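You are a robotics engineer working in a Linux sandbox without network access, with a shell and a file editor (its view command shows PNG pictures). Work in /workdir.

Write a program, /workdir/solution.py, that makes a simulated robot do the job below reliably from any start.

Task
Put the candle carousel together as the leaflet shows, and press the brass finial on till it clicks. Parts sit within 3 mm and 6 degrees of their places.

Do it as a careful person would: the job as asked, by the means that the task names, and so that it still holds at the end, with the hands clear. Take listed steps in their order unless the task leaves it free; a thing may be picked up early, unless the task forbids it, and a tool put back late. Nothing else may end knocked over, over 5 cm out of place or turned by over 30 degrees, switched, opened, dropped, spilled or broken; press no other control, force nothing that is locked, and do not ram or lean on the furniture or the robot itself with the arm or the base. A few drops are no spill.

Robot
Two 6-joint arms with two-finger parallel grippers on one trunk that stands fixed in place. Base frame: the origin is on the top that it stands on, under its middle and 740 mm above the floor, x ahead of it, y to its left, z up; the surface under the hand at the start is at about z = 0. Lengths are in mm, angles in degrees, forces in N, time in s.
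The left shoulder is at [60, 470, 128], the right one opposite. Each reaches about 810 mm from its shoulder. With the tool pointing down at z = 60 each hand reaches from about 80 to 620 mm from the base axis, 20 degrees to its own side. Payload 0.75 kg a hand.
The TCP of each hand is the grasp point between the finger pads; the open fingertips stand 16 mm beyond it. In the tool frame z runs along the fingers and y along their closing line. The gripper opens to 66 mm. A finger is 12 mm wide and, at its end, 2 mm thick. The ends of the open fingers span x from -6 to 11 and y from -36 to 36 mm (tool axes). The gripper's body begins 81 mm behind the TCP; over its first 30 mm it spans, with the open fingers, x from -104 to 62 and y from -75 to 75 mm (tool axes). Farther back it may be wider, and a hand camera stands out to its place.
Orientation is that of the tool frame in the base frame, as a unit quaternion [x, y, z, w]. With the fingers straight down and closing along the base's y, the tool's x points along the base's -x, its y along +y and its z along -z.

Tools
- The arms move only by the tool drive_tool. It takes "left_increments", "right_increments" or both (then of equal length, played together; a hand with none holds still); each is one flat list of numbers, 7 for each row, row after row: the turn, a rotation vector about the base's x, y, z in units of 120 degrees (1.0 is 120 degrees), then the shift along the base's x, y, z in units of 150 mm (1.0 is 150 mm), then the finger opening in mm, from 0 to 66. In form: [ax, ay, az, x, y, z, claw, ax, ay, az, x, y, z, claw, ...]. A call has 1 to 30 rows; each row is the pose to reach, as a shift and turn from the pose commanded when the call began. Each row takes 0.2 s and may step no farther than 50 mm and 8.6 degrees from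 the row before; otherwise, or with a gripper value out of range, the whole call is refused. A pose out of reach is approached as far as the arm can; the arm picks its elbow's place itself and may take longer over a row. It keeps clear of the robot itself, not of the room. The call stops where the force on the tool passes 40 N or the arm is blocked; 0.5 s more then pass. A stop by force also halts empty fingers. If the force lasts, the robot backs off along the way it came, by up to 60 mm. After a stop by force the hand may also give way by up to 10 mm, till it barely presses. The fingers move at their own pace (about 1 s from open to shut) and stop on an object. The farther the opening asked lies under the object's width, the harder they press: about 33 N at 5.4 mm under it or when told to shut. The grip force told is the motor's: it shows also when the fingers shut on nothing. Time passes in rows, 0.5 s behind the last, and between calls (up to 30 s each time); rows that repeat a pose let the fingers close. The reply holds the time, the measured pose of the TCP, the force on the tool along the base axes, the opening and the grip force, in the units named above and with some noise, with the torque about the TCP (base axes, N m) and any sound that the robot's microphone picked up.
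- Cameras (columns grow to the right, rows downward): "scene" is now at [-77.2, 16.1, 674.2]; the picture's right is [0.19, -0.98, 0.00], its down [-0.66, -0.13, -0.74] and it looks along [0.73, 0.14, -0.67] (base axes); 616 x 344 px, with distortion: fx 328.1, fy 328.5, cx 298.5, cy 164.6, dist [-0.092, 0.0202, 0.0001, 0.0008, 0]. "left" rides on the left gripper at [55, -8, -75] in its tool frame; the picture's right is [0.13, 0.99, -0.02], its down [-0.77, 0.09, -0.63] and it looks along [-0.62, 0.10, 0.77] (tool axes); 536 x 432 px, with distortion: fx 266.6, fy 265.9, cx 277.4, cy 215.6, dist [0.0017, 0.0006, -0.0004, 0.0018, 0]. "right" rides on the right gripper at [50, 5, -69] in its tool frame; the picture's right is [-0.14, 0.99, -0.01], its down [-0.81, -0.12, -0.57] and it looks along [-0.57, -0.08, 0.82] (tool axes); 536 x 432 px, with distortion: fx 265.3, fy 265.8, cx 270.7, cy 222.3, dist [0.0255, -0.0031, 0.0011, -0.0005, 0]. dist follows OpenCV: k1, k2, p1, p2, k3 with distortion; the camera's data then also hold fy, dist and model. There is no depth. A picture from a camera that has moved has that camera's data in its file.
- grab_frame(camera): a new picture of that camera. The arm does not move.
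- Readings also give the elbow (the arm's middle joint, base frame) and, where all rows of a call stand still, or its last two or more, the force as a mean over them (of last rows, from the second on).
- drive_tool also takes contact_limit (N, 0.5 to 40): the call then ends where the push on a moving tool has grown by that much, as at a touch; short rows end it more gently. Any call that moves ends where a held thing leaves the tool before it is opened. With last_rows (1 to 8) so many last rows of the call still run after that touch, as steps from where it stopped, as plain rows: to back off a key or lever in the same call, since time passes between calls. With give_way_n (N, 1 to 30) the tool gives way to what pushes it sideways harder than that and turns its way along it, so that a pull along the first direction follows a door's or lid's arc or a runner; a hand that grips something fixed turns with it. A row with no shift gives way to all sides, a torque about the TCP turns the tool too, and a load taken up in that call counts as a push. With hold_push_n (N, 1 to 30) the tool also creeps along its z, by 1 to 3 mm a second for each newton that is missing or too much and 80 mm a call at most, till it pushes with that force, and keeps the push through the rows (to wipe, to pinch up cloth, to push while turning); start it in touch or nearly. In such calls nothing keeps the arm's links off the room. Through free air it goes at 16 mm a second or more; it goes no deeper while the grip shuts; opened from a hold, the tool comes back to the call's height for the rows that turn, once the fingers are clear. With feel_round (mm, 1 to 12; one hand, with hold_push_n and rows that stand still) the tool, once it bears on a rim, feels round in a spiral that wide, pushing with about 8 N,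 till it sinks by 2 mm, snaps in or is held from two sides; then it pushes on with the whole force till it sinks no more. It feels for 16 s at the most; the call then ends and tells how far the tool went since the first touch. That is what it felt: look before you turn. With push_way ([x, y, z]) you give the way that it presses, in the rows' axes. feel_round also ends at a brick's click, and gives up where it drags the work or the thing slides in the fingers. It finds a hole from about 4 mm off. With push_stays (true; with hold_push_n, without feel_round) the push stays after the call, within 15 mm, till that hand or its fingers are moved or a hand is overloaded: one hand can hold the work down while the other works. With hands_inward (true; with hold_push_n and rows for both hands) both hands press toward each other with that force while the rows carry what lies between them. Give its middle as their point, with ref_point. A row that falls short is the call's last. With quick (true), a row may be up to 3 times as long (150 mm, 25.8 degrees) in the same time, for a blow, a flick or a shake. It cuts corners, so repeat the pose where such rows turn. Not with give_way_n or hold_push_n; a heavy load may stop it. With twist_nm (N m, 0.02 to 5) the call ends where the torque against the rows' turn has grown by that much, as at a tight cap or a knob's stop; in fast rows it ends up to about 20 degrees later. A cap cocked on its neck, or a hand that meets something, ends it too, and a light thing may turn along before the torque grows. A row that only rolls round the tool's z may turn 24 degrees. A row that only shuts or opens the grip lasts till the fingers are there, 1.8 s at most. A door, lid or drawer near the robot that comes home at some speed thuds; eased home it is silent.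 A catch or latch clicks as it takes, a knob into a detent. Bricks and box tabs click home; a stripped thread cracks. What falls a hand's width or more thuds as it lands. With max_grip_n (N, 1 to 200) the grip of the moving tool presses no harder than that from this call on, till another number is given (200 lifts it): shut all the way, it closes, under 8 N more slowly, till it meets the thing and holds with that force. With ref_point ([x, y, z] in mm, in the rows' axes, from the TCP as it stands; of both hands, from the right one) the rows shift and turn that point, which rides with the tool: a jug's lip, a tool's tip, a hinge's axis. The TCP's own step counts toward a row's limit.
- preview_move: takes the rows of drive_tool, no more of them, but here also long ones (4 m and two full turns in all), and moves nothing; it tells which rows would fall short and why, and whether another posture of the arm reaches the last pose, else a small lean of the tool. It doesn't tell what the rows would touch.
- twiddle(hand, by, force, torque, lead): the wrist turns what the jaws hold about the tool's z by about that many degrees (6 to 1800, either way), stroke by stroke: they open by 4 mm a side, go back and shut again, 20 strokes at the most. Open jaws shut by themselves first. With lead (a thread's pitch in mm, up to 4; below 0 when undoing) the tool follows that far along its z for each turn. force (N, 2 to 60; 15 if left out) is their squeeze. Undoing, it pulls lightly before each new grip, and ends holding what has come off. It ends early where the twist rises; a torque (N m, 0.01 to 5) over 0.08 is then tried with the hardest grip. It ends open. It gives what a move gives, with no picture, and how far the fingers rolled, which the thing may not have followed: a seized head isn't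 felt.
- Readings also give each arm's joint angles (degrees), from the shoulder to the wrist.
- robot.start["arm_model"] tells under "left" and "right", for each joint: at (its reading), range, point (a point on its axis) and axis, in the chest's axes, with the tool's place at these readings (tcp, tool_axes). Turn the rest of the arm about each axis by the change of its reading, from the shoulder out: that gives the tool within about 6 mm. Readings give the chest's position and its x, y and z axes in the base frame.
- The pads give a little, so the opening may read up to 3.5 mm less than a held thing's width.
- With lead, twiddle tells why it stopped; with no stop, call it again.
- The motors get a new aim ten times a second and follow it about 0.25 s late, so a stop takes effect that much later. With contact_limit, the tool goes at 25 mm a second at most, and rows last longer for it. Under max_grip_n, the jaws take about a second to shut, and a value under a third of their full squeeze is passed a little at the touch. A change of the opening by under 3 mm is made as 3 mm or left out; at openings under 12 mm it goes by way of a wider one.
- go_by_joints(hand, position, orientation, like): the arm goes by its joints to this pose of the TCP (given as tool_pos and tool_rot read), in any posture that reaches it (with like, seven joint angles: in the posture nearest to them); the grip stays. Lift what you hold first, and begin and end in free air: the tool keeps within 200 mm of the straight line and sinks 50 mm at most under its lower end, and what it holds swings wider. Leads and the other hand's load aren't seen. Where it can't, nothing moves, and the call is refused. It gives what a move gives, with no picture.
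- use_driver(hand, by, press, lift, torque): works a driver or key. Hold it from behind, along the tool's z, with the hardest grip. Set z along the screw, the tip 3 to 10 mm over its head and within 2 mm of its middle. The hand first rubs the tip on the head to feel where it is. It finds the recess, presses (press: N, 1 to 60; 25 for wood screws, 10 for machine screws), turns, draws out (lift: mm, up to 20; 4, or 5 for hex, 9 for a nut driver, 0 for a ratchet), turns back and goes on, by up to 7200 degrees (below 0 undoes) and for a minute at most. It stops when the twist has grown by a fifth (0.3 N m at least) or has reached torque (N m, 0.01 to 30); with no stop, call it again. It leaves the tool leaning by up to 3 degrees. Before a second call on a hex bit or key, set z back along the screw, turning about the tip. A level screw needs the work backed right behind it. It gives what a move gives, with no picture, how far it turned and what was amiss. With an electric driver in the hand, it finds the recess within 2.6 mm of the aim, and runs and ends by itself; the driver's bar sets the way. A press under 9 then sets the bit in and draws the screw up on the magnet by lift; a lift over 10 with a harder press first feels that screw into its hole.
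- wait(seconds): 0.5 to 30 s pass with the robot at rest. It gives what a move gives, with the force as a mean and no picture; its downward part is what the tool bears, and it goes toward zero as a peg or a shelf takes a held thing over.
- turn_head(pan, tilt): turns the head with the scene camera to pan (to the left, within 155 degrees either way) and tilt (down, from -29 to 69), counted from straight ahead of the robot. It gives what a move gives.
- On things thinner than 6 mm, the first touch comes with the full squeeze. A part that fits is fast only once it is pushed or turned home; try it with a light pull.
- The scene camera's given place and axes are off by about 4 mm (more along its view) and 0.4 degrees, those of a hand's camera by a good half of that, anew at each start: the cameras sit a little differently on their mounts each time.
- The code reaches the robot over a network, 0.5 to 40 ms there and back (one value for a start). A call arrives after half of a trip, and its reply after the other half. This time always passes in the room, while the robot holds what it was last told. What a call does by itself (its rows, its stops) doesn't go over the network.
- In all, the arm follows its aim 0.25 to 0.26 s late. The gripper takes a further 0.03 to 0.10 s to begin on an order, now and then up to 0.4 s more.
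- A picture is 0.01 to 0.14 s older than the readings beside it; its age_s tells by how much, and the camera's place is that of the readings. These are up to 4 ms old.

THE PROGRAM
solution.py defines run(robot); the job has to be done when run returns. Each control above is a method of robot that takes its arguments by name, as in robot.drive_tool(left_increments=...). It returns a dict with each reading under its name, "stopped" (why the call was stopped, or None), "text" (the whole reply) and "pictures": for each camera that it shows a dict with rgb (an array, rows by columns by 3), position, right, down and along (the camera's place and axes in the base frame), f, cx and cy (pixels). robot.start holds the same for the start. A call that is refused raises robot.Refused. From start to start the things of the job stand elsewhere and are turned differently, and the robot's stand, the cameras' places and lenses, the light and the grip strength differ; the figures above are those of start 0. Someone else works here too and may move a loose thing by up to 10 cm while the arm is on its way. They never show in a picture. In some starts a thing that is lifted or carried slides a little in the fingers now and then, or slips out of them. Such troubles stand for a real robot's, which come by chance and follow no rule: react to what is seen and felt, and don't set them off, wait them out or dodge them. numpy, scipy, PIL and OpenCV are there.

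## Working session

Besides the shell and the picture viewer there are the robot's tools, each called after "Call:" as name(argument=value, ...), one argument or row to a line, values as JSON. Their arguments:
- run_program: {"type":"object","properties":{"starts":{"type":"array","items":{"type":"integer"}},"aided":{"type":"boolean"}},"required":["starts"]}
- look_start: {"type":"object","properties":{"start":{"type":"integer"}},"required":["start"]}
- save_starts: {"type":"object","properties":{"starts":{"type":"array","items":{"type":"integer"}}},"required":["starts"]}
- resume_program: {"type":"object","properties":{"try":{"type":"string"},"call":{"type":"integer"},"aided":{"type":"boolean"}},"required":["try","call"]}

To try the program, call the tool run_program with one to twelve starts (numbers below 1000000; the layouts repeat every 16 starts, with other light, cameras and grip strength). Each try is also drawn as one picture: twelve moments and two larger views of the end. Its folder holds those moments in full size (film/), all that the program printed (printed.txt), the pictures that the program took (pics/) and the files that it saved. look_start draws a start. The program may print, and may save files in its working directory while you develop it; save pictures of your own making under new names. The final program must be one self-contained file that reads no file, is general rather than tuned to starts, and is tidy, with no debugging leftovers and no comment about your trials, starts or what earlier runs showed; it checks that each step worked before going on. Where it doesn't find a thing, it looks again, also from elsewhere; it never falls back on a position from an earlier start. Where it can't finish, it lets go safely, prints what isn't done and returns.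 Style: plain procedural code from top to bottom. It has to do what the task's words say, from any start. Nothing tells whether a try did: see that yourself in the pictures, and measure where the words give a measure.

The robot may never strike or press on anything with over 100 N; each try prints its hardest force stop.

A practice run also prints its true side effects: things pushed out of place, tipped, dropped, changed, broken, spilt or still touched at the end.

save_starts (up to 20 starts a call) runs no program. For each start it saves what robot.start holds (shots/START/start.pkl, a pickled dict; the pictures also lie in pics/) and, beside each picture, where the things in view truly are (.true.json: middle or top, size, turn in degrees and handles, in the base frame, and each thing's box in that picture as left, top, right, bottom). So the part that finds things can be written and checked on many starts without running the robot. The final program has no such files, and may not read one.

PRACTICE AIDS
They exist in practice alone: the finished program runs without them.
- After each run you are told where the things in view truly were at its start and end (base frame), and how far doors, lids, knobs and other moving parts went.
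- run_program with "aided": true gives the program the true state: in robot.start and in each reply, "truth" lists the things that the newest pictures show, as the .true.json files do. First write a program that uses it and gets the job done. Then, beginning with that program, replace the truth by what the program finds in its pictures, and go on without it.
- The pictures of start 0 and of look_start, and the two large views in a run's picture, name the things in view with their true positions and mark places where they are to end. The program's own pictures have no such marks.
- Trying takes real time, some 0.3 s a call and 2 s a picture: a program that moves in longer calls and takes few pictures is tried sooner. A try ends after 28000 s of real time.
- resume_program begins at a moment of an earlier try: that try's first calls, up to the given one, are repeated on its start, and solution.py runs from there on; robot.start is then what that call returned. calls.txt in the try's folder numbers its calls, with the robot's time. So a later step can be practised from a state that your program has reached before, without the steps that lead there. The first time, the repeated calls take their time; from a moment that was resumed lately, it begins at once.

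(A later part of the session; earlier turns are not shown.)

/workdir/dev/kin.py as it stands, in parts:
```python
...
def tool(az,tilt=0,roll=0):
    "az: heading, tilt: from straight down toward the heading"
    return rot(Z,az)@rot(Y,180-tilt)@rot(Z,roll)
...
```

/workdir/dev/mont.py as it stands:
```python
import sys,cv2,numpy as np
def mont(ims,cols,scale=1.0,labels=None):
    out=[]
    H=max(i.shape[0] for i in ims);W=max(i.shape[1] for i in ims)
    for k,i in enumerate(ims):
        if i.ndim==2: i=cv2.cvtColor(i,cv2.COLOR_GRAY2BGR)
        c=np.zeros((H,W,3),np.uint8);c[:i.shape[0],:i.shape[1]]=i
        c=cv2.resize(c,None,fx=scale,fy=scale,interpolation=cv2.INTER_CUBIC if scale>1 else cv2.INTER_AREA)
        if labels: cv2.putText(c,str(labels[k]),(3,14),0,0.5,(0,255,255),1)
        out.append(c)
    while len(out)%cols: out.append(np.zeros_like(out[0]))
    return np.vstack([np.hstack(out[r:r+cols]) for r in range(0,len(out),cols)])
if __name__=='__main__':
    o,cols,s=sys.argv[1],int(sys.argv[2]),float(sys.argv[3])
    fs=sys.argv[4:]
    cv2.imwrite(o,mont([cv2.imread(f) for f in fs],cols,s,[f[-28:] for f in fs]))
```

Call:
run_program(
  starts=[1,2,3,4,5,6,7,8],
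  aided=true,
)

```text
start 1: the program ran to its end; ended at 49 s after 41 calls; force stops 0; side effects: none; picture: runs/007_start1/film.png
truly, at the start (base frame, mm): carousel base middle [453.0, 30.0, 15.0], turned 81.0 degrees; turned pillar middle [344.0, -333.0, 69.0], turned 83.0 degrees; little candle middle [411.0, -341.0, 38.0], turned 83.0 degrees; turned pillar middle [351.0, -270.0, 69.0], turned 83.0 degrees; little candle middle [419.0, -279.0, 38.0], turned 83.0 degrees; turned pillar middle [359.0, -208.0, 69.0], turned 83.0 degrees; little candle middle [426.0, -216.0, 38.0], turned 83.0 degrees; turned pillar middle [367.0, -146.0, 69.0], turned 140.0 degrees; little candle middle [410.0, -165.0, 38.0], turned -119.0 degrees; spindle turntable middle [543.0, -334.0, 80.0], turned 83.0 degrees; top cross middle [560.0, -199.0, 15.0], turned 83.0 degrees; little fir tree middle [646.0, 407.0, 37.0], turned -32.0 degrees; toadstool middle [525.0, 482.0, 20.0], turned -12.0 degrees; vane hub middle [416.0, 503.0, 1.0], turned 15.0 degrees; carousel vane middle [460.0, 183.0, 22.0], turned -177.0 degrees; carousel vane middle [471.0, 268.0, 22.0], turned -178.0 degrees
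truly, at the end (base frame, mm): carousel base middle [453.0, 30.0, 15.0], turned 81.0 degrees; turned pillar middle [344.0, -333.0, 69.0], turned 83.0 degrees; little candle middle [411.0, -341.0, 38.0], turned 83.0 degrees; turned pillar middle [351.0, -270.0, 69.0], turned 83.0 degrees; little candle middle [419.0, -279.0, 38.0], turned 83.0 degrees; turned pillar middle [359.0, -208.0, 69.0], turned 83.0 degrees; little candle middle [426.0, -216.0, 38.0], turned 83.0 degrees; turned pillar middle [367.0, -146.0, 69.0], turned 140.0 degrees; little candle middle [410.0, -165.0, 38.0], turned -119.0 degrees; spindle turntable middle [543.0, -334.0, 80.0], turned 83.0 degrees; top cross middle [560.0, -199.0, 15.0], turned 83.0 degrees; little fir tree middle [646.0, 407.0, 37.0], turned -32.0 degrees; toadstool middle [525.0, 482.0, 20.0], turned -12.0 degrees; vane hub middle [416.0, 503.0, 1.0], turned 15.0 degrees; carousel vane middle [460.0, 183.0, 22.0], turned -177.0 degrees; carousel vane middle [471.0, 268.0, 22.0], turned -178.0 degrees

start 2: the program ran to its end; ended at 50 s after 41 calls; force stops 0; side effects: none; picture: runs/007_start2/film.png
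truly, at the start (base frame, mm): carousel base middle [466.0, -62.0, 11.0], turned 91.0 degrees; turned pillar middle [423.0, -436.0, 61.0], turned 87.0 degrees; little candle middle [485.0, -440.0, 32.0], turned 87.0 degrees; turned pillar middle [426.0, -379.0, 61.0], turned 87.0 degrees; little candle middle [488.0, -382.0, 32.0], turned 87.0 degrees; turned pillar middle [429.0, -321.0, 61.0], turned 87.0 degrees; little candle middle [491.0, -325.0, 32.0], turned 87.0 degrees; turned pillar middle [432.0, -264.0, 61.0], turned 87.0 degrees; little candle middle [494.0, -267.0, 32.0], turned 87.0 degrees; spindle turntable middle [606.0, -425.0, 71.0], turned 87.0 degrees; top cross middle [612.0, -301.0, 11.0], turned 87.0 degrees; little fir tree middle [441.0, 321.0, 31.0], turned 137.0 degrees; toadstool middle [392.0, 372.0, 15.0], turned 65.0 degrees; vane hub middle [659.0, 416.0, -2.0], turned -111.0 degrees; carousel vane middle [494.0, 115.0, 17.0], turned -179.0 degrees; carousel vane middle [492.0, 175.0, 17.0], turned -179.0 degrees
truly, at the end (base frame, mm): carousel base middle [466.0, -62.0, 11.0], turned 91.0 degrees; turned pillar middle [423.0, -436.0, 61.0], turned 87.0 degrees; little candle middle [485.0, -440.0, 32.0], turned 87.0 degrees; turned pillar middle [426.0, -379.0, 61.0], turned 87.0 degrees; little candle middle [488.0, -382.0, 32.0], turned 87.0 degrees; turned pillar middle [429.0, -321.0, 61.0], turned 87.0 degrees; little candle middle [491.0, -325.0, 32.0], turned 87.0 degrees; turned pillar middle [432.0, -264.0, 61.0], turned 87.0 degrees; little candle middle [494.0, -267.0, 32.0], turned 87.0 degrees; spindle turntable middle [606.0, -425.0, 71.0], turned 87.0 degrees; top cross middle [612.0, -301.0, 11.0], turned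 87.0 degrees; little fir tree middle [441.0, 321.0, 31.0], turned 137.0 degrees; toadstool middle [392.0, 372.0, 15.0], turned 65.0 degrees; vane hub middle [659.0, 416.0, -2.0], turned -111.0 degrees; carousel vane middle [494.0, 115.0, 17.0], turned -179.0 degrees; carousel vane middle [492.0, 175.0, 17.0], turned -179.0 degrees

start 3: the program ran to its end; ended at 52 s after 41 calls; force stops 0; side effects: none; picture: runs/007_start3/film.png
truly, at the start (base frame, mm): carousel base middle [442.0, -65.0, 15.0], turned 75.0 degrees; turned pillar middle [324.0, -430.0, 67.0], turned 83.0 degrees; little candle middle [390.0, -437.0, 37.0], turned 83.0 degrees; turned pillar middle [331.0, -369.0, 67.0], turned 83.0 degrees; little candle middle [397.0, -376.0, 37.0], turned 83.0 degrees; turned pillar middle [338.0, -308.0, 67.0], turned 83.0 degrees; little candle middle [404.0, -315.0, 37.0], turned 83.0 degrees; turned pillar middle [345.0, -247.0, 67.0], turned -177.0 degrees; little candle middle [391.0, -255.0, 37.0], turned 119.0 degrees; spindle turntable middle [520.0, -430.0, 78.0], turned 83.0 degrees; top cross middle [535.0, -297.0, 15.0], turned 83.0 degrees; little fir tree middle [580.0, 291.0, 36.0], turned -41.0 degrees; toadstool middle [417.0, 312.0, 28.0], turned -68.0 degrees; vane hub middle [512.0, 401.0, 0.0], turned -139.0 degrees; carousel vane middle [426.0, 112.0, 22.0], turned -32.0 degrees; carousel vane middle [439.0, 174.0, 21.0], turned 169.0 degrees
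truly, at the end (base frame, mm): carousel base middle [442.0, -65.0, 15.0], turned 75.0 degrees; turned pillar middle [324.0, -430.0, 67.0], turned 83.0 degrees; little candle middle [390.0, -437.0, 37.0], turned 83.0 degrees; turned pillar middle [331.0, -369.0, 67.0], turned 83.0 degrees; little candle middle [397.0, -376.0, 37.0], turned 83.0 degrees; turned pillar middle [338.0, -308.0, 67.0], turned 83.0 degrees; little candle middle [404.0, -315.0, 37.0], turned 83.0 degrees; turned pillar middle [345.0, -247.0, 67.0], turned -177.0 degrees; little candle middle [391.0, -255.0, 37.0], turned 119.0 degrees; spindle turntable middle [520.0, -430.0, 78.0], turned 83.0 degrees; top cross middle [535.0, -297.0, 15.0], turned 83.0 degrees; little fir tree middle [580.0, 291.0, 36.0], turned -41.0 degrees; toadstool middle [417.0, 312.0, 28.0], turned -68.0 degrees; vane hub middle [512.0, 401.0, 0.0], turned -139.0 degrees; carousel vane middle [426.0, 112.0, 22.0], turned -32.0 degrees; carousel vane middle [439.0, 174.0, 21.0], turned 169.0 degrees

start 4: the program ran to its end; ended at 52 s after 41 calls; force stops 0; side effects: none; picture: runs/007_start4/film.png
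truly, at the start (base frame, mm): carousel base middle [469.0, -103.0, 21.0], turned 76.0 degrees; turned pillar middle [361.0, -460.0, 72.0], turned 87.0 degrees; little candle middle [425.0, -463.0, 42.0], turned 87.0 degrees; turned pillar middle [364.0, -400.0, 72.0], turned 87.0 degrees; little candle middle [428.0, -404.0, 42.0], turned 87.0 degrees; turned pillar middle [367.0, -340.0, 72.0], turned 87.0 degrees; little candle middle [432.0, -344.0, 42.0], turned 87.0 degrees; turned pillar middle [370.0, -281.0, 72.0], turned 87.0 degrees; little candle middle [435.0, -284.0, 42.0], turned 87.0 degrees; spindle turntable middle [551.0, -448.0, 82.0], turned 87.0 degrees; top cross middle [558.0, -319.0, 21.0], turned 87.0 degrees; little fir tree middle [437.0, 377.0, 34.0], turned -142.0 degrees; toadstool middle [375.0, 377.0, 25.0], turned -137.0 degrees; vane hub middle [528.0, 365.0, 7.0], turned -75.0 degrees; carousel vane middle [508.0, 59.0, 27.0], turned 19.0 degrees; carousel vane middle [455.0, 134.0, 27.0], turned -178.0 degrees
truly, at the end (base frame, mm): carousel base middle [469.0, -103.0, 21.0], turned 76.0 degrees; turned pillar middle [361.0, -460.0, 72.0], turned 87.0 degrees; little candle middle [425.0, -463.0, 42.0], turned 87.0 degrees; turned pillar middle [364.0, -400.0, 72.0], turned 87.0 degrees; little candle middle [428.0, -404.0, 42.0], turned 87.0 degrees; turned pillar middle [367.0, -340.0, 72.0], turned 87.0 degrees; little candle middle [432.0, -344.0, 42.0], turned 87.0 degrees; turned pillar middle [370.0, -281.0, 72.0], turned 87.0 degrees; little candle middle [435.0, -284.0, 42.0], turned 87.0 degrees; spindle turntable middle [551.0, -448.0, 82.0], turned 87.0 degrees; top cross middle [558.0, -319.0, 21.0], turned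 87.0 degrees; little fir tree middle [437.0, 377.0, 34.0], turned -142.0 degrees; toadstool middle [375.0, 377.0, 25.0], turned -137.0 degrees; vane hub middle [528.0, 365.0, 7.0], turned -75.0 degrees; carousel vane middle [508.0, 59.0, 27.0], turned 19.0 degrees; carousel vane middle [455.0, 134.0, 27.0], turned -178.0 degrees

start 5: the program ran to its end; ended at 50 s after 41 calls; force stops 0; side effects: none; picture: runs/007_start5/film.png
truly, at the start (base frame, mm): carousel base middle [416.0, -99.0, 18.0], turned 84.0 degrees; turned pillar middle [326.0, -457.0, 70.0], turned 86.0 degrees; little candle middle [392.0, -462.0, 40.0], turned 86.0 degrees; turned pillar middle [331.0, -397.0, 70.0], turned 86.0 degrees; little candle middle [396.0, -401.0, 40.0], turned 86.0 degrees; turned pillar middle [335.0, -336.0, 70.0], turned 86.0 degrees; little candle middle [400.0, -341.0, 40.0], turned 86.0 degrees; turned pillar middle [339.0, -276.0, 70.0], turned 48.0 degrees; little candle middle [385.0, -274.0, 40.0], turned -90.0 degrees; spindle turntable middle [519.0, -449.0, 81.0], turned 86.0 degrees; top cross middle [529.0, -318.0, 18.0], turned 86.0 degrees; little fir tree middle [471.0, 231.0, 39.0], turned -5.0 degrees; toadstool middle [447.0, 354.0, 23.0], turned -176.0 degrees; vane hub middle [574.0, 353.0, 4.0], turned -64.0 degrees; carousel vane middle [419.0, 66.0, 25.0], turned 173.0 degrees; carousel vane middle [426.0, 128.0, 25.0], turned 174.0 degrees
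truly, at the end (base frame, mm): carousel base middle [475.0, -124.0, 18.0], turned 81.0 degrees; turned pillar middle [326.0, -457.0, 70.0], turned 86.0 degrees; little candle middle [392.0, -462.0, 40.0], turned 86.0 degrees; turned pillar middle [331.0, -397.0, 70.0], turned 86.0 degrees; little candle middle [396.0, -401.0, 40.0], turned 86.0 degrees; turned pillar middle [335.0, -336.0, 70.0], turned 86.0 degrees; little candle middle [400.0, -341.0, 40.0], turned 86.0 degrees; turned pillar middle [339.0, -276.0, 70.0], turned 48.0 degrees; little candle middle [385.0, -274.0, 40.0], turned -90.0 degrees; spindle turntable middle [519.0, -449.0, 81.0], turned 86.0 degrees; top cross middle [529.0, -318.0, 18.0], turned 86.0 degrees; little fir tree middle [471.0, 231.0, 39.0], turned -5.0 degrees; toadstool middle [447.0, 354.0, 23.0], turned -176.0 degrees; vane hub middle [574.0, 353.0, 4.0], turned -64.0 degrees; carousel vane middle [419.0, 66.0, 25.0], turned 173.0 degrees; carousel vane middle [426.0, 128.0, 25.0], turned 174.0 degrees

start 6: the program ran to its end; ended at 51 s after 41 calls; force stops 0; side effects: none; picture: runs/007_start6/film.png
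truly, at the start (base frame, mm): carousel base middle [466.0, -40.0, 15.0], turned 91.0 degrees; turned pillar middle [414.0, -400.0, 67.0], turned 94.0 degrees; little candle middle [478.0, -396.0, 37.0], turned 94.0 degrees; turned pillar middle [410.0, -341.0, 67.0], turned 94.0 degrees; little candle middle [474.0, -336.0, 37.0], turned 94.0 degrees; turned pillar middle [406.0, -281.0, 67.0], turned 94.0 degrees; little candle middle [470.0, -276.0, 37.0], turned 94.0 degrees; turned pillar middle [401.0, -221.0, 67.0], turned -70.0 degrees; little candle middle [466.0, -217.0, 37.0], turned -145.0 degrees; spindle turntable middle [601.0, -366.0, 77.0], turned 94.0 degrees; top cross middle [592.0, -236.0, 15.0], turned 94.0 degrees; little fir tree middle [614.0, 459.0, 28.0], turned 147.0 degrees; toadstool middle [440.0, 428.0, 20.0], turned -71.0 degrees; vane hub middle [532.0, 427.0, 1.0], turned -162.0 degrees; carousel vane middle [463.0, 142.0, 22.0], turned -7.0 degrees; carousel vane middle [424.0, 216.0, 22.0], turned -176.0 degrees
truly, at the end (base frame, mm): carousel base middle [466.0, -40.0, 15.0], turned 91.0 degrees; turned pillar middle [414.0, -400.0, 67.0], turned 94.0 degrees; little candle middle [478.0, -396.0, 37.0], turned 94.0 degrees; turned pillar middle [410.0, -341.0, 67.0], turned 94.0 degrees; little candle middle [474.0, -336.0, 37.0], turned 94.0 degrees; turned pillar middle [406.0, -281.0, 67.0], turned 94.0 degrees; little candle middle [470.0, -276.0, 37.0], turned 94.0 degrees; turned pillar middle [401.0, -221.0, 67.0], turned -70.0 degrees; little candle middle [466.0, -217.0, 37.0], turned -145.0 degrees; spindle turntable middle [601.0, -366.0, 77.0], turned 94.0 degrees; top cross middle [592.0, -236.0, 15.0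], turned 94.0 degrees; little fir tree middle [614.0, 459.0, 28.0], turned 147.0 degrees; toadstool middle [440.0, 428.0, 20.0], turned -71.0 degrees; vane hub middle [532.0, 427.0, 1.0], turned -162.0 degrees; carousel vane middle [463.0, 142.0, 22.0], turned -7.0 degrees; carousel vane middle [424.0, 216.0, 22.0], turned -176.0 degrees

start 7: the program ran to its end; ended at 51 s after 41 calls; force stops 0; side effects: none; picture: runs/007_start7/film.png
truly, at the start (base frame, mm): carousel base middle [475.0, 95.0, 15.0], turned 85.0 degrees; turned pillar middle [391.0, -282.0, 65.0], turned 92.0 degrees; little candle middle [455.0, -279.0, 36.0], turned 92.0 degrees; turned pillar middle [389.0, -224.0, 65.0], turned 92.0 degrees; little candle middle [452.0, -221.0, 36.0], turned 92.0 degrees; turned pillar middle [387.0, -165.0, 65.0], turned 92.0 degrees; little candle middle [450.0, -163.0, 36.0], turned 92.0 degrees; turned pillar middle [384.0, -107.0, 65.0], turned 92.0 degrees; little candle middle [427.0, -94.0, 36.0], turned 45.0 degrees; spindle turntable middle [575.0, -253.0, 75.0], turned 92.0 degrees; top cross middle [570.0, -126.0, 15.0], turned 92.0 degrees; little fir tree middle [320.0, 450.0, 36.0], turned -95.0 degrees; toadstool middle [440.0, 452.0, 27.0], turned -45.0 degrees; vane hub middle [421.0, 568.0, 2.0], turned 46.0 degrees; carousel vane middle [411.0, 266.0, 22.0], turned -172.0 degrees; carousel vane middle [403.0, 326.0, 22.0], turned -172.0 degrees
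truly, at the end (base frame, mm): carousel base middle [475.0, 95.0, 15.0], turned 85.0 degrees; turned pillar middle [391.0, -282.0, 65.0], turned 92.0 degrees; little candle middle [455.0, -279.0, 36.0], turned 92.0 degrees; turned pillar middle [389.0, -224.0, 65.0], turned 92.0 degrees; little candle middle [452.0, -221.0, 36.0], turned 92.0 degrees; turned pillar middle [387.0, -165.0, 65.0], turned 92.0 degrees; little candle middle [450.0, -163.0, 36.0], turned 92.0 degrees; turned pillar middle [384.0, -107.0, 65.0], turned 92.0 degrees; little candle middle [427.0, -94.0, 36.0], turned 45.0 degrees; spindle turntable middle [575.0, -253.0, 75.0], turned 92.0 degrees; top cross middle [570.0, -126.0, 15.0], turned 92.0 degrees; little fir tree middle [320.0, 450.0, 36.0], turned -95.0 degrees; toadstool middle [440.0, 452.0, 27.0], turned -45.0 degrees; vane hub middle [421.0, 568.0, 2.0], turned 46.0 degrees; carousel vane middle [411.0, 266.0, 22.0], turned -172.0 degrees; carousel vane middle [403.0, 326.0, 22.0], turned -172.0 degrees

start 8: the program ran to its end; ended at 52 s after 41 calls; force stops 0; side effects: none; picture: runs/007_start8/film.png
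truly, at the start (base frame, mm): carousel base middle [463.0, -82.0, 13.0], turned 76.0 degrees; turned pillar middle [328.0, -432.0, 61.0], turned 83.0 degrees; little candle middle [388.0, -439.0, 33.0], turned 83.0 degrees; turned pillar middle [335.0, -377.0, 61.0], turned 83.0 degrees; little candle middle [395.0, -384.0, 33.0], turned 83.0 degrees; turned pillar middle [341.0, -321.0, 61.0], turned 83.0 degrees; little candle middle [401.0, -328.0, 33.0], turned 83.0 degrees; turned pillar middle [348.0, -266.0, 61.0], turned 83.0 degrees; little candle middle [408.0, -273.0, 33.0], turned 83.0 degrees; spindle turntable middle [506.0, -433.0, 70.0], turned 83.0 degrees; top cross middle [520.0, -312.0, 13.0], turned 83.0 degrees; little fir tree middle [488.0, 394.0, 25.0], turned 163.0 degrees; toadstool middle [409.0, 385.0, 17.0], turned -129.0 degrees; vane hub middle [620.0, 381.0, 0.0], turned -40.0 degrees; carousel vane middle [445.0, 123.0, 19.0], turned 177.0 degrees; carousel vane middle [449.0, 181.0, 19.0], turned 177.0 degrees
truly, at the end (base frame, mm): carousel base middle [463.0, -82.0, 13.0], turned 76.0 degrees; turned pillar middle [328.0, -432.0, 61.0], turned 83.0 degrees; little candle middle [388.0, -439.0, 33.0], turned 83.0 degrees; turned pillar middle [335.0, -377.0, 61.0], turned 83.0 degrees; little candle middle [395.0, -384.0, 33.0], turned 83.0 degrees; turned pillar middle [341.0, -321.0, 61.0], turned 83.0 degrees; little candle middle [401.0, -328.0, 33.0], turned 83.0 degrees; turned pillar middle [348.0, -266.0, 61.0], turned 83.0 degrees; little candle middle [408.0, -273.0, 33.0], turned 83.0 degrees; spindle turntable middle [506.0, -433.0, 70.0], turned 83.0 degrees; top cross middle [520.0, -312.0, 13.0], turned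 83.0 degrees; little fir tree middle [488.0, 394.0, 25.0], turned 163.0 degrees; toadstool middle [409.0, 385.0, 17.0], turned -129.0 degrees; vane hub middle [620.0, 381.0, 0.0], turned -40.0 degrees; carousel vane middle [445.0, 123.0, 19.0], turned 177.0 degrees; carousel vane middle [449.0, 181.0, 19.0], turned 177.0 degrees
```

Call:
run_program(
  starts=[0,9,10,11,12,13,14,15],
  aided=true,
)

```text
start 0: the program ran to its end; ended at 50 s after 41 calls; force stops 0; side effects: none; picture: runs/008_start0/film.png
truly, at the start (base frame, mm): carousel base middle [446.0, 33.0, 20.0], turned 76.0 degrees; turned pillar middle [379.0, -348.0, 68.0], turned 94.0 degrees; little candle middle [439.0, -344.0, 40.0], turned 94.0 degrees; turned pillar middle [375.0, -293.0, 68.0], turned 94.0 degrees; little candle middle [435.0, -288.0, 40.0], turned 94.0 degrees; turned pillar middle [371.0, -237.0, 68.0], turned 94.0 degrees; little candle middle [431.0, -233.0, 40.0], turned 94.0 degrees; turned pillar middle [367.0, -182.0, 68.0], turned 94.0 degrees; little candle middle [427.0, -177.0, 40.0], turned -101.0 degrees; spindle turntable middle [553.0, -315.0, 77.0], turned 94.0 degrees; top cross middle [544.0, -195.0, 20.0], turned 94.0 degrees; little fir tree middle [462.0, 463.0, 32.0], turned 28.0 degrees; toadstool middle [418.0, 491.0, 24.0], turned 0.0 degrees; vane hub middle [637.0, 465.0, 7.0], turned -41.0 degrees; carousel vane middle [444.0, 209.0, 26.0], turned 177.0 degrees; carousel vane middle [447.0, 266.0, 26.0], turned 177.0 degrees
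truly, at the end (base frame, mm): carousel base middle [446.0, 33.0, 20.0], turned 76.0 degrees; turned pillar middle [379.0, -348.0, 68.0], turned 94.0 degrees; little candle middle [439.0, -344.0, 40.0], turned 94.0 degrees; turned pillar middle [375.0, -293.0, 68.0], turned 94.0 degrees; little candle middle [435.0, -288.0, 40.0], turned 94.0 degrees; turned pillar middle [371.0, -237.0, 68.0], turned 94.0 degrees; little candle middle [431.0, -233.0, 40.0], turned 94.0 degrees; turned pillar middle [367.0, -182.0, 68.0], turned 94.0 degrees; little candle middle [427.0, -177.0, 40.0], turned -101.0 degrees; spindle turntable middle [553.0, -315.0, 77.0], turned 94.0 degrees; top cross middle [544.0, -195.0, 20.0], turned 94.0 degrees; little fir tree middle [462.0, 463.0, 32.0], turned 28.0 degrees; toadstool middle [418.0, 491.0, 24.0], turned 0.0 degrees; vane hub middle [637.0, 465.0, 7.0], turned -41.0 degrees; carousel vane middle [444.0, 209.0, 26.0], turned 177.0 degrees; carousel vane middle [447.0, 266.0, 26.0], turned 177.0 degrees

start 9: the program ran to its end; ended at 48 s after 41 calls; force stops 0; side effects: none; picture: runs/008_start9/film.png
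truly, at the start (base frame, mm): carousel base middle [391.0, 91.0, 15.0], turned 93.0 degrees; turned pillar middle [375.0, -296.0, 65.0], turned 91.0 degrees; little candle middle [438.0, -294.0, 36.0], turned 91.0 degrees; turned pillar middle [374.0, -237.0, 65.0], turned 91.0 degrees; little candle middle [437.0, -236.0, 36.0], turned 91.0 degrees; turned pillar middle [372.0, -178.0, 65.0], turned 91.0 degrees; little candle middle [436.0, -177.0, 36.0], turned 91.0 degrees; turned pillar middle [371.0, -120.0, 65.0], turned 91.0 degrees; little candle middle [435.0, -118.0, 36.0], turned 89.0 degrees; spindle turntable middle [560.0, -270.0, 75.0], turned 91.0 degrees; top cross middle [557.0, -143.0, 15.0], turned 91.0 degrees; little fir tree middle [506.0, 532.0, 27.0], turned 176.0 degrees; toadstool middle [550.0, 539.0, 19.0], turned -165.0 degrees; vane hub middle [277.0, 522.0, 1.0], turned -21.0 degrees; carousel vane middle [373.0, 260.0, 21.0], turned -177.0 degrees; carousel vane middle [370.0, 320.0, 21.0], turned -177.0 degrees
truly, at the end (base frame, mm): carousel base middle [391.0, 91.0, 15.0], turned 93.0 degrees; turned pillar middle [375.0, -296.0, 65.0], turned 91.0 degrees; little candle middle [438.0, -294.0, 36.0], turned 91.0 degrees; turned pillar middle [374.0, -237.0, 65.0], turned 91.0 degrees; little candle middle [437.0, -236.0, 36.0], turned 91.0 degrees; turned pillar middle [372.0, -178.0, 65.0], turned 91.0 degrees; little candle middle [436.0, -177.0, 36.0], turned 91.0 degrees; turned pillar middle [371.0, -120.0, 65.0], turned 91.0 degrees; little candle middle [435.0, -118.0, 36.0], turned 89.0 degrees; spindle turntable middle [560.0, -270.0, 75.0], turned 91.0 degrees; top cross middle [557.0, -143.0, 15.0], turned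 91.0 degrees; little fir tree middle [506.0, 532.0, 27.0], turned 176.0 degrees; toadstool middle [550.0, 539.0, 19.0], turned -165.0 degrees; vane hub middle [277.0, 522.0, 1.0], turned -21.0 degrees; carousel vane middle [373.0, 260.0, 21.0], turned -177.0 degrees; carousel vane middle [370.0, 320.0, 21.0], turned -177.0 degrees

start 10: the program ran to its end; ended at 56 s after 41 calls; force stops 0; side effects: none; picture: runs/008_start10/film.png
truly, at the start (base frame, mm): carousel base middle [528.0, -101.0, 17.0], turned 82.0 degrees; turned pillar middle [423.0, -437.0, 66.0], turned 88.0 degrees; little candle middle [484.0, -439.0, 38.0], turned 88.0 degrees; turned pillar middle [425.0, -380.0, 66.0], turned 88.0 degrees; little candle middle [486.0, -382.0, 38.0], turned 88.0 degrees; turned pillar middle [427.0, -323.0, 66.0], turned 88.0 degrees; little candle middle [488.0, -325.0, 38.0], turned 88.0 degrees; turned pillar middle [429.0, -266.0, 66.0], turned 42.0 degrees; little candle middle [490.0, -269.0, 38.0], turned 29.0 degrees; spindle turntable middle [603.0, -422.0, 76.0], turned 88.0 degrees; top cross middle [607.0, -299.0, 17.0], turned 88.0 degrees; little fir tree middle [609.0, 373.0, 30.0], turned -115.0 degrees; toadstool middle [488.0, 380.0, 21.0], turned -123.0 degrees; vane hub middle [681.0, 397.0, 4.0], turned 172.0 degrees; carousel vane middle [520.0, 74.0, 8.0], turned 11.0 degrees; carousel vane middle [471.0, 179.0, 23.0], turned 179.0 degrees
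truly, at the end (base frame, mm): carousel base middle [528.0, -101.0, 17.0], turned 82.0 degrees; turned pillar middle [423.0, -437.0, 66.0], turned 88.0 degrees; little candle middle [484.0, -439.0, 38.0], turned 88.0 degrees; turned pillar middle [425.0, -380.0, 66.0], turned 88.0 degrees; little candle middle [486.0, -382.0, 38.0], turned 88.0 degrees; turned pillar middle [427.0, -323.0, 66.0], turned 88.0 degrees; little candle middle [488.0, -325.0, 38.0], turned 88.0 degrees; turned pillar middle [429.0, -266.0, 66.0], turned 42.0 degrees; little candle middle [490.0, -269.0, 38.0], turned 29.0 degrees; spindle turntable middle [603.0, -422.0, 76.0], turned 88.0 degrees; top cross middle [607.0, -299.0, 17.0], turned 88.0 degrees; little fir tree middle [609.0, 373.0, 30.0], turned -115.0 degrees; toadstool middle [488.0, 380.0, 21.0], turned -123.0 degrees; vane hub middle [681.0, 397.0, 4.0], turned 172.0 degrees; carousel vane middle [520.0, 74.0, 8.0], turned 11.0 degrees; carousel vane middle [471.0, 179.0, 23.0], turned 179.0 degrees

start 11: the program ran to its end; ended at 50 s after 41 calls; force stops 0; side effects: none; picture: runs/008_start11/film.png
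truly, at the start (base frame, mm): carousel base middle [448.0, 32.0, 12.0], turned 85.0 degrees; turned pillar middle [374.0, -327.0, 62.0], turned 90.0 degrees; little candle middle [437.0, -328.0, 33.0], turned 90.0 degrees; turned pillar middle [374.0, -269.0, 62.0], turned 90.0 degrees; little candle middle [438.0, -269.0, 33.0], turned 90.0 degrees; turned pillar middle [375.0, -210.0, 62.0], turned 90.0 degrees; little candle middle [438.0, -210.0, 33.0], turned 90.0 degrees; turned pillar middle [375.0, -151.0, 62.0], turned 106.0 degrees; little candle middle [414.0, -141.0, 33.0], turned -73.0 degrees; spindle turntable middle [560.0, -307.0, 73.0], turned 90.0 degrees; top cross middle [561.0, -180.0, 12.0], turned 90.0 degrees; little fir tree middle [440.0, 389.0, 32.0], turned -162.0 degrees; toadstool middle [613.0, 504.0, 16.0], turned -111.0 degrees; vane hub middle [479.0, 497.0, -2.0], turned 94.0 degrees; carousel vane middle [478.0, 205.0, 18.0], turned -168.0 degrees; carousel vane middle [481.0, 262.0, 18.0], turned -169.0 degrees
truly, at the end (base frame, mm): carousel base middle [448.0, 32.0, 12.0], turned 85.0 degrees; turned pillar middle [374.0, -327.0, 62.0], turned 90.0 degrees; little candle middle [437.0, -328.0, 33.0], turned 90.0 degrees; turned pillar middle [374.0, -269.0, 62.0], turned 90.0 degrees; little candle middle [438.0, -269.0, 33.0], turned 90.0 degrees; turned pillar middle [375.0, -210.0, 62.0], turned 90.0 degrees; little candle middle [438.0, -210.0, 33.0], turned 90.0 degrees; turned pillar middle [375.0, -151.0, 62.0], turned 106.0 degrees; little candle middle [414.0, -141.0, 33.0], turned -73.0 degrees; spindle turntable middle [560.0, -307.0, 73.0], turned 90.0 degrees; top cross middle [561.0, -180.0, 12.0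], turned 90.0 degrees; little fir tree middle [440.0, 389.0, 32.0], turned -162.0 degrees; toadstool middle [613.0, 504.0, 16.0], turned -111.0 degrees; vane hub middle [479.0, 497.0, -2.0], turned 94.0 degrees; carousel vane middle [478.0, 205.0, 18.0], turned -168.0 degrees; carousel vane middle [481.0, 262.0, 18.0], turned -169.0 degrees

start 12: the program ran to its end; ended at 50 s after 41 calls; force stops 0; side effects: none; picture: runs/008_start12/film.png
truly, at the start (base frame, mm): carousel base middle [437.0, 17.0, 14.0], turned 99.0 degrees; turned pillar middle [422.0, -344.0, 64.0], turned 91.0 degrees; little candle middle [485.0, -343.0, 35.0], turned 91.0 degrees; turned pillar middle [421.0, -286.0, 64.0], turned 91.0 degrees; little candle middle [484.0, -285.0, 35.0], turned 91.0 degrees; turned pillar middle [420.0, -228.0, 64.0], turned 91.0 degrees; little candle middle [483.0, -227.0, 35.0], turned 91.0 degrees; turned pillar middle [420.0, -169.0, 64.0], turned -151.0 degrees; little candle middle [483.0, -168.0, 35.0], turned 108.0 degrees; spindle turntable middle [606.0, -320.0, 74.0], turned 91.0 degrees; top cross middle [604.0, -194.0, 14.0], turned 91.0 degrees; little fir tree middle [412.0, 490.0, 26.0], turned 42.0 degrees; toadstool middle [337.0, 463.0, 18.0], turned 147.0 degrees; vane hub middle [501.0, 507.0, 0.0], turned -8.0 degrees; carousel vane middle [643.0, 157.0, 0.0], turned 1.0 degrees; carousel vane middle [436.0, 277.0, 20.0], turned -117.0 degrees
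truly, at the end (base frame, mm): carousel base middle [437.0, 17.0, 14.0], turned 99.0 degrees; turned pillar middle [422.0, -344.0, 64.0], turned 91.0 degrees; little candle middle [485.0, -343.0, 35.0], turned 91.0 degrees; turned pillar middle [421.0, -286.0, 64.0], turned 91.0 degrees; little candle middle [484.0, -285.0, 35.0], turned 91.0 degrees; turned pillar middle [420.0, -228.0, 64.0], turned 91.0 degrees; little candle middle [483.0, -227.0, 35.0], turned 91.0 degrees; turned pillar middle [420.0, -169.0, 64.0], turned -151.0 degrees; little candle middle [483.0, -168.0, 35.0], turned 108.0 degrees; spindle turntable middle [606.0, -320.0, 74.0], turned 91.0 degrees; top cross middle [604.0, -194.0, 14.0], turned 91.0 degrees; little fir tree middle [412.0, 490.0, 26.0], turned 42.0 degrees; toadstool middle [337.0, 463.0, 18.0], turned 147.0 degrees; vane hub middle [501.0, 507.0, 0.0], turned -8.0 degrees; carousel vane middle [643.0, 157.0, 0.0], turned 1.0 degrees; carousel vane middle [436.0, 277.0, 20.0], turned -117.0 degrees

start 13: the program ran to its end; ended at 50 s after 41 calls; force stops 0; side effects: none; picture: runs/008_start13/film.png
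truly, at the start (base frame, mm): carousel base middle [467.0, -42.0, 16.0], turned 99.0 degrees; turned pillar middle [434.0, -395.0, 64.0], turned 89.0 degrees; little candle middle [496.0, -396.0, 36.0], turned 89.0 degrees; turned pillar middle [435.0, -338.0, 64.0], turned 89.0 degrees; little candle middle [496.0, -339.0, 36.0], turned 89.0 degrees; turned pillar middle [435.0, -282.0, 64.0], turned 89.0 degrees; little candle middle [497.0, -282.0, 36.0], turned 89.0 degrees; turned pillar middle [456.0, -212.0, 63.0], turned 127.0 degrees; little candle middle [498.0, -225.0, 36.0], turned 137.0 degrees; spindle turntable middle [614.0, -376.0, 74.0], turned 89.0 degrees; top cross middle [616.0, -253.0, 16.0], turned 89.0 degrees; little fir tree middle [650.0, 412.0, 28.0], turned 77.0 degrees; vane hub middle [509.0, 448.0, 2.0], turned 25.0 degrees; carousel vane middle [456.0, 159.0, 22.0], turned -15.0 degrees; carousel vane middle [453.0, 218.0, 22.0], turned -177.0 degrees; carousel vane middle [450.0, 277.0, 22.0], turned -177.0 degrees
truly, at the end (base frame, mm): carousel base middle [467.0, -42.0, 16.0], turned 99.0 degrees; turned pillar middle [434.0, -395.0, 64.0], turned 89.0 degrees; little candle middle [496.0, -396.0, 36.0], turned 89.0 degrees; turned pillar middle [435.0, -338.0, 64.0], turned 89.0 degrees; little candle middle [496.0, -339.0, 36.0], turned 89.0 degrees; turned pillar middle [435.0, -282.0, 64.0], turned 89.0 degrees; little candle middle [497.0, -282.0, 36.0], turned 89.0 degrees; turned pillar middle [456.0, -212.0, 63.0], turned 127.0 degrees; spindle turntable middle [614.0, -376.0, 74.0], turned 89.0 degrees; top cross middle [616.0, -253.0, 16.0], turned 89.0 degrees; little fir tree middle [650.0, 412.0, 28.0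], turned 77.0 degrees; toadstool middle [601.0, 455.0, 20.0], turned -70.0 degrees; vane hub middle [509.0, 448.0, 2.0], turned 25.0 degrees; carousel vane middle [456.0, 159.0, 22.0], turned -15.0 degrees; carousel vane middle [453.0, 218.0, 22.0], turned -177.0 degrees; carousel vane middle [450.0, 277.0, 22.0], turned -177.0 degrees

start 14: the program ran to its end; ended at 50 s after 41 calls; force stops 0; side effects: none; picture: runs/008_start14/film.png
truly, at the start (base frame, mm): carousel base middle [429.0, 7.0, 16.0], turned 95.0 degrees; turned pillar middle [422.0, -358.0, 66.0], turned 94.0 degrees; little candle middle [485.0, -354.0, 37.0], turned 94.0 degrees; turned pillar middle [418.0, -300.0, 66.0], turned 94.0 degrees; little candle middle [481.0, -296.0, 37.0], turned 94.0 degrees; turned pillar middle [414.0, -241.0, 66.0], turned 94.0 degrees; little candle middle [477.0, -237.0, 37.0], turned 94.0 degrees; turned pillar middle [410.0, -183.0, 66.0], turned -15.0 degrees; little candle middle [451.0, -183.0, 37.0], turned -152.0 degrees; spindle turntable middle [605.0, -325.0, 76.0], turned 94.0 degrees; top cross middle [597.0, -198.0, 16.0], turned 94.0 degrees; toadstool middle [392.0, 372.0, 18.0], turned -75.0 degrees; vane hub middle [319.0, 457.0, 2.0], turned -171.0 degrees; carousel vane middle [428.0, 192.0, 22.0], turned -172.0 degrees; carousel vane middle [420.0, 252.0, 22.0], turned -172.0 degrees; carousel vane middle [411.0, 312.0, 22.0], turned -172.0 degrees
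truly, at the end (base frame, mm): carousel base middle [429.0, 7.0, 16.0], turned 95.0 degrees; turned pillar middle [422.0, -358.0, 66.0], turned 94.0 degrees; little candle middle [485.0, -354.0, 37.0], turned 94.0 degrees; turned pillar middle [418.0, -300.0, 66.0], turned 94.0 degrees; little candle middle [481.0, -296.0, 37.0], turned 94.0 degrees; turned pillar middle [414.0, -241.0, 66.0], turned 94.0 degrees; little candle middle [477.0, -237.0, 37.0], turned 94.0 degrees; turned pillar middle [410.0, -183.0, 66.0], turned -15.0 degrees; little candle middle [451.0, -183.0, 37.0], turned -152.0 degrees; spindle turntable middle [605.0, -325.0, 76.0], turned 94.0 degrees; top cross middle [597.0, -198.0, 16.0], turned 94.0 degrees; little fir tree middle [563.0, 472.0, 28.0], turned 18.0 degrees; toadstool middle [392.0, 372.0, 18.0], turned -75.0 degrees; vane hub middle [319.0, 457.0, 2.0], turned -171.0 degrees; carousel vane middle [428.0, 192.0, 22.0], turned -172.0 degrees; carousel vane middle [420.0, 252.0, 22.0], turned -172.0 degrees

start 15: the program ran to its end; ended at 51 s after 41 calls; force stops 0; side effects: none; picture: runs/008_start15/film.png
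truly, at the start (base frame, mm): carousel base middle [462.0, -2.0, 16.0], turned 106.0 degrees; turned pillar middle [346.0, -344.0, 64.0], turned 86.0 degrees; little candle middle [406.0, -349.0, 36.0], turned 86.0 degrees; turned pillar middle [350.0, -289.0, 64.0], turned 86.0 degrees; little candle middle [410.0, -293.0, 36.0], turned 86.0 degrees; turned pillar middle [354.0, -234.0, 64.0], turned 86.0 degrees; little candle middle [414.0, -238.0, 36.0], turned 86.0 degrees; turned pillar middle [358.0, -178.0, 64.0], turned -28.0 degrees; little candle middle [400.0, -185.0, 36.0], turned -45.0 degrees; spindle turntable middle [523.0, -337.0, 73.0], turned 86.0 degrees; top cross middle [532.0, -217.0, 16.0], turned 86.0 degrees; little fir tree middle [440.0, 455.0, 28.0], turned 107.0 degrees; toadstool middle [383.0, 467.0, 20.0], turned 73.0 degrees; vane hub middle [511.0, 470.0, 3.0], turned -85.0 degrees; carousel vane middle [453.0, 205.0, 22.0], turned -179.0 degrees; carousel vane middle [452.0, 262.0, 22.0], turned -179.0 degrees
truly, at the end (base frame, mm): carousel base middle [462.0, -2.0, 16.0], turned 106.0 degrees; turned pillar middle [346.0, -344.0, 64.0], turned 86.0 degrees; little candle middle [406.0, -349.0, 36.0], turned 86.0 degrees; turned pillar middle [350.0, -289.0, 64.0], turned 86.0 degrees; little candle middle [410.0, -293.0, 36.0], turned 86.0 degrees; turned pillar middle [354.0, -234.0, 64.0], turned 86.0 degrees; little candle middle [414.0, -238.0, 36.0], turned 86.0 degrees; turned pillar middle [358.0, -178.0, 64.0], turned -28.0 degrees; little candle middle [400.0, -185.0, 36.0], turned -45.0 degrees; spindle turntable middle [523.0, -337.0, 73.0], turned 86.0 degrees; top cross middle [532.0, -217.0, 16.0],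 turned 86.0 degrees; little fir tree middle [440.0, 455.0, 28.0], turned 107.0 degrees; toadstool middle [383.0, 467.0, 20.0], turned 73.0 degrees; vane hub middle [511.0, 470.0, 3.0], turned -85.0 degrees; carousel vane middle [453.0, 205.0, 22.0], turned -179.0 degrees; carousel vane middle [452.0, 262.0, 22.0], turned -179.0 degrees
```

```bash
cd /workdir; cat > dev/util.py <<'E'
import glob,pickle,numpy as np,cv2,sys
sys.path.insert(0,'/workdir/dev')
from mont import mont
def survey(s): return pickle.load(open(glob.glob(f'/workdir/runs/00[78]_start{s}/log.pkl')[0],'rb'))
def proj(c,P):
    R=np.array([c['right'],c['down'],c['along']]); Q=(P-c['position'])@R.T
    x,y=Q[...,0]/Q[...,2],Q[...,1]/Q[...,2]; k1,k2,p1,p2,k3=c['dist']; r=x*x+y*y; g=1+k1*r+k2*r*r
    uv=np.stack([c['f']*(x*g+2*p1*x*y+p2*(r+2*x*x))+c['cx'],c['fy']*(y*g+p1*(r+2*y*y)+2*p2*x*y)+c['cy']],-1)
    uv[(Q[...,2]<1)|(r>3)]=-100
    return uv
def warp(c,P):
    uv=proj(c,P).astype(np.float32); return cv2.remap(c['rgb'][...,::-1],uv[...,0],uv[...,1],cv2.INTER_CUBIC)
E
python3 - <<'E'
import sys; sys.path.insert(0,'/workdir/dev')
from util import *
ims=[];lf=[]
for s in range(16):
    d=survey(s); b=d['start']['truth'][0]; B=b['centre']; z=b['foot_top_z'][0]
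    c=d['log'][1][2]
    xs,ys=np.meshgrid(np.arange(250,-160,-1.),np.arange(570,60,-1.),indexing='ij')
    ims.append(warp(c,np.stack([xs+B[0],ys+B[1],xs*0+z+15],-1)))
    l=[e for e in d['log'] if e[0]=='leaf']
    lf.append(np.clip(l[0][2]['rgb'][::-1,::-1,::-1]*1.3,0,255).astype(np.uint8))
cv2.imwrite('/workdir/tmp/a.png',mont(ims,4,.95,list(range(16))))
cv2.imwrite('/workdir/tmp/b.png',mont(lf,4,.9,list(range(16))))
E
```

```text
(no output)
```

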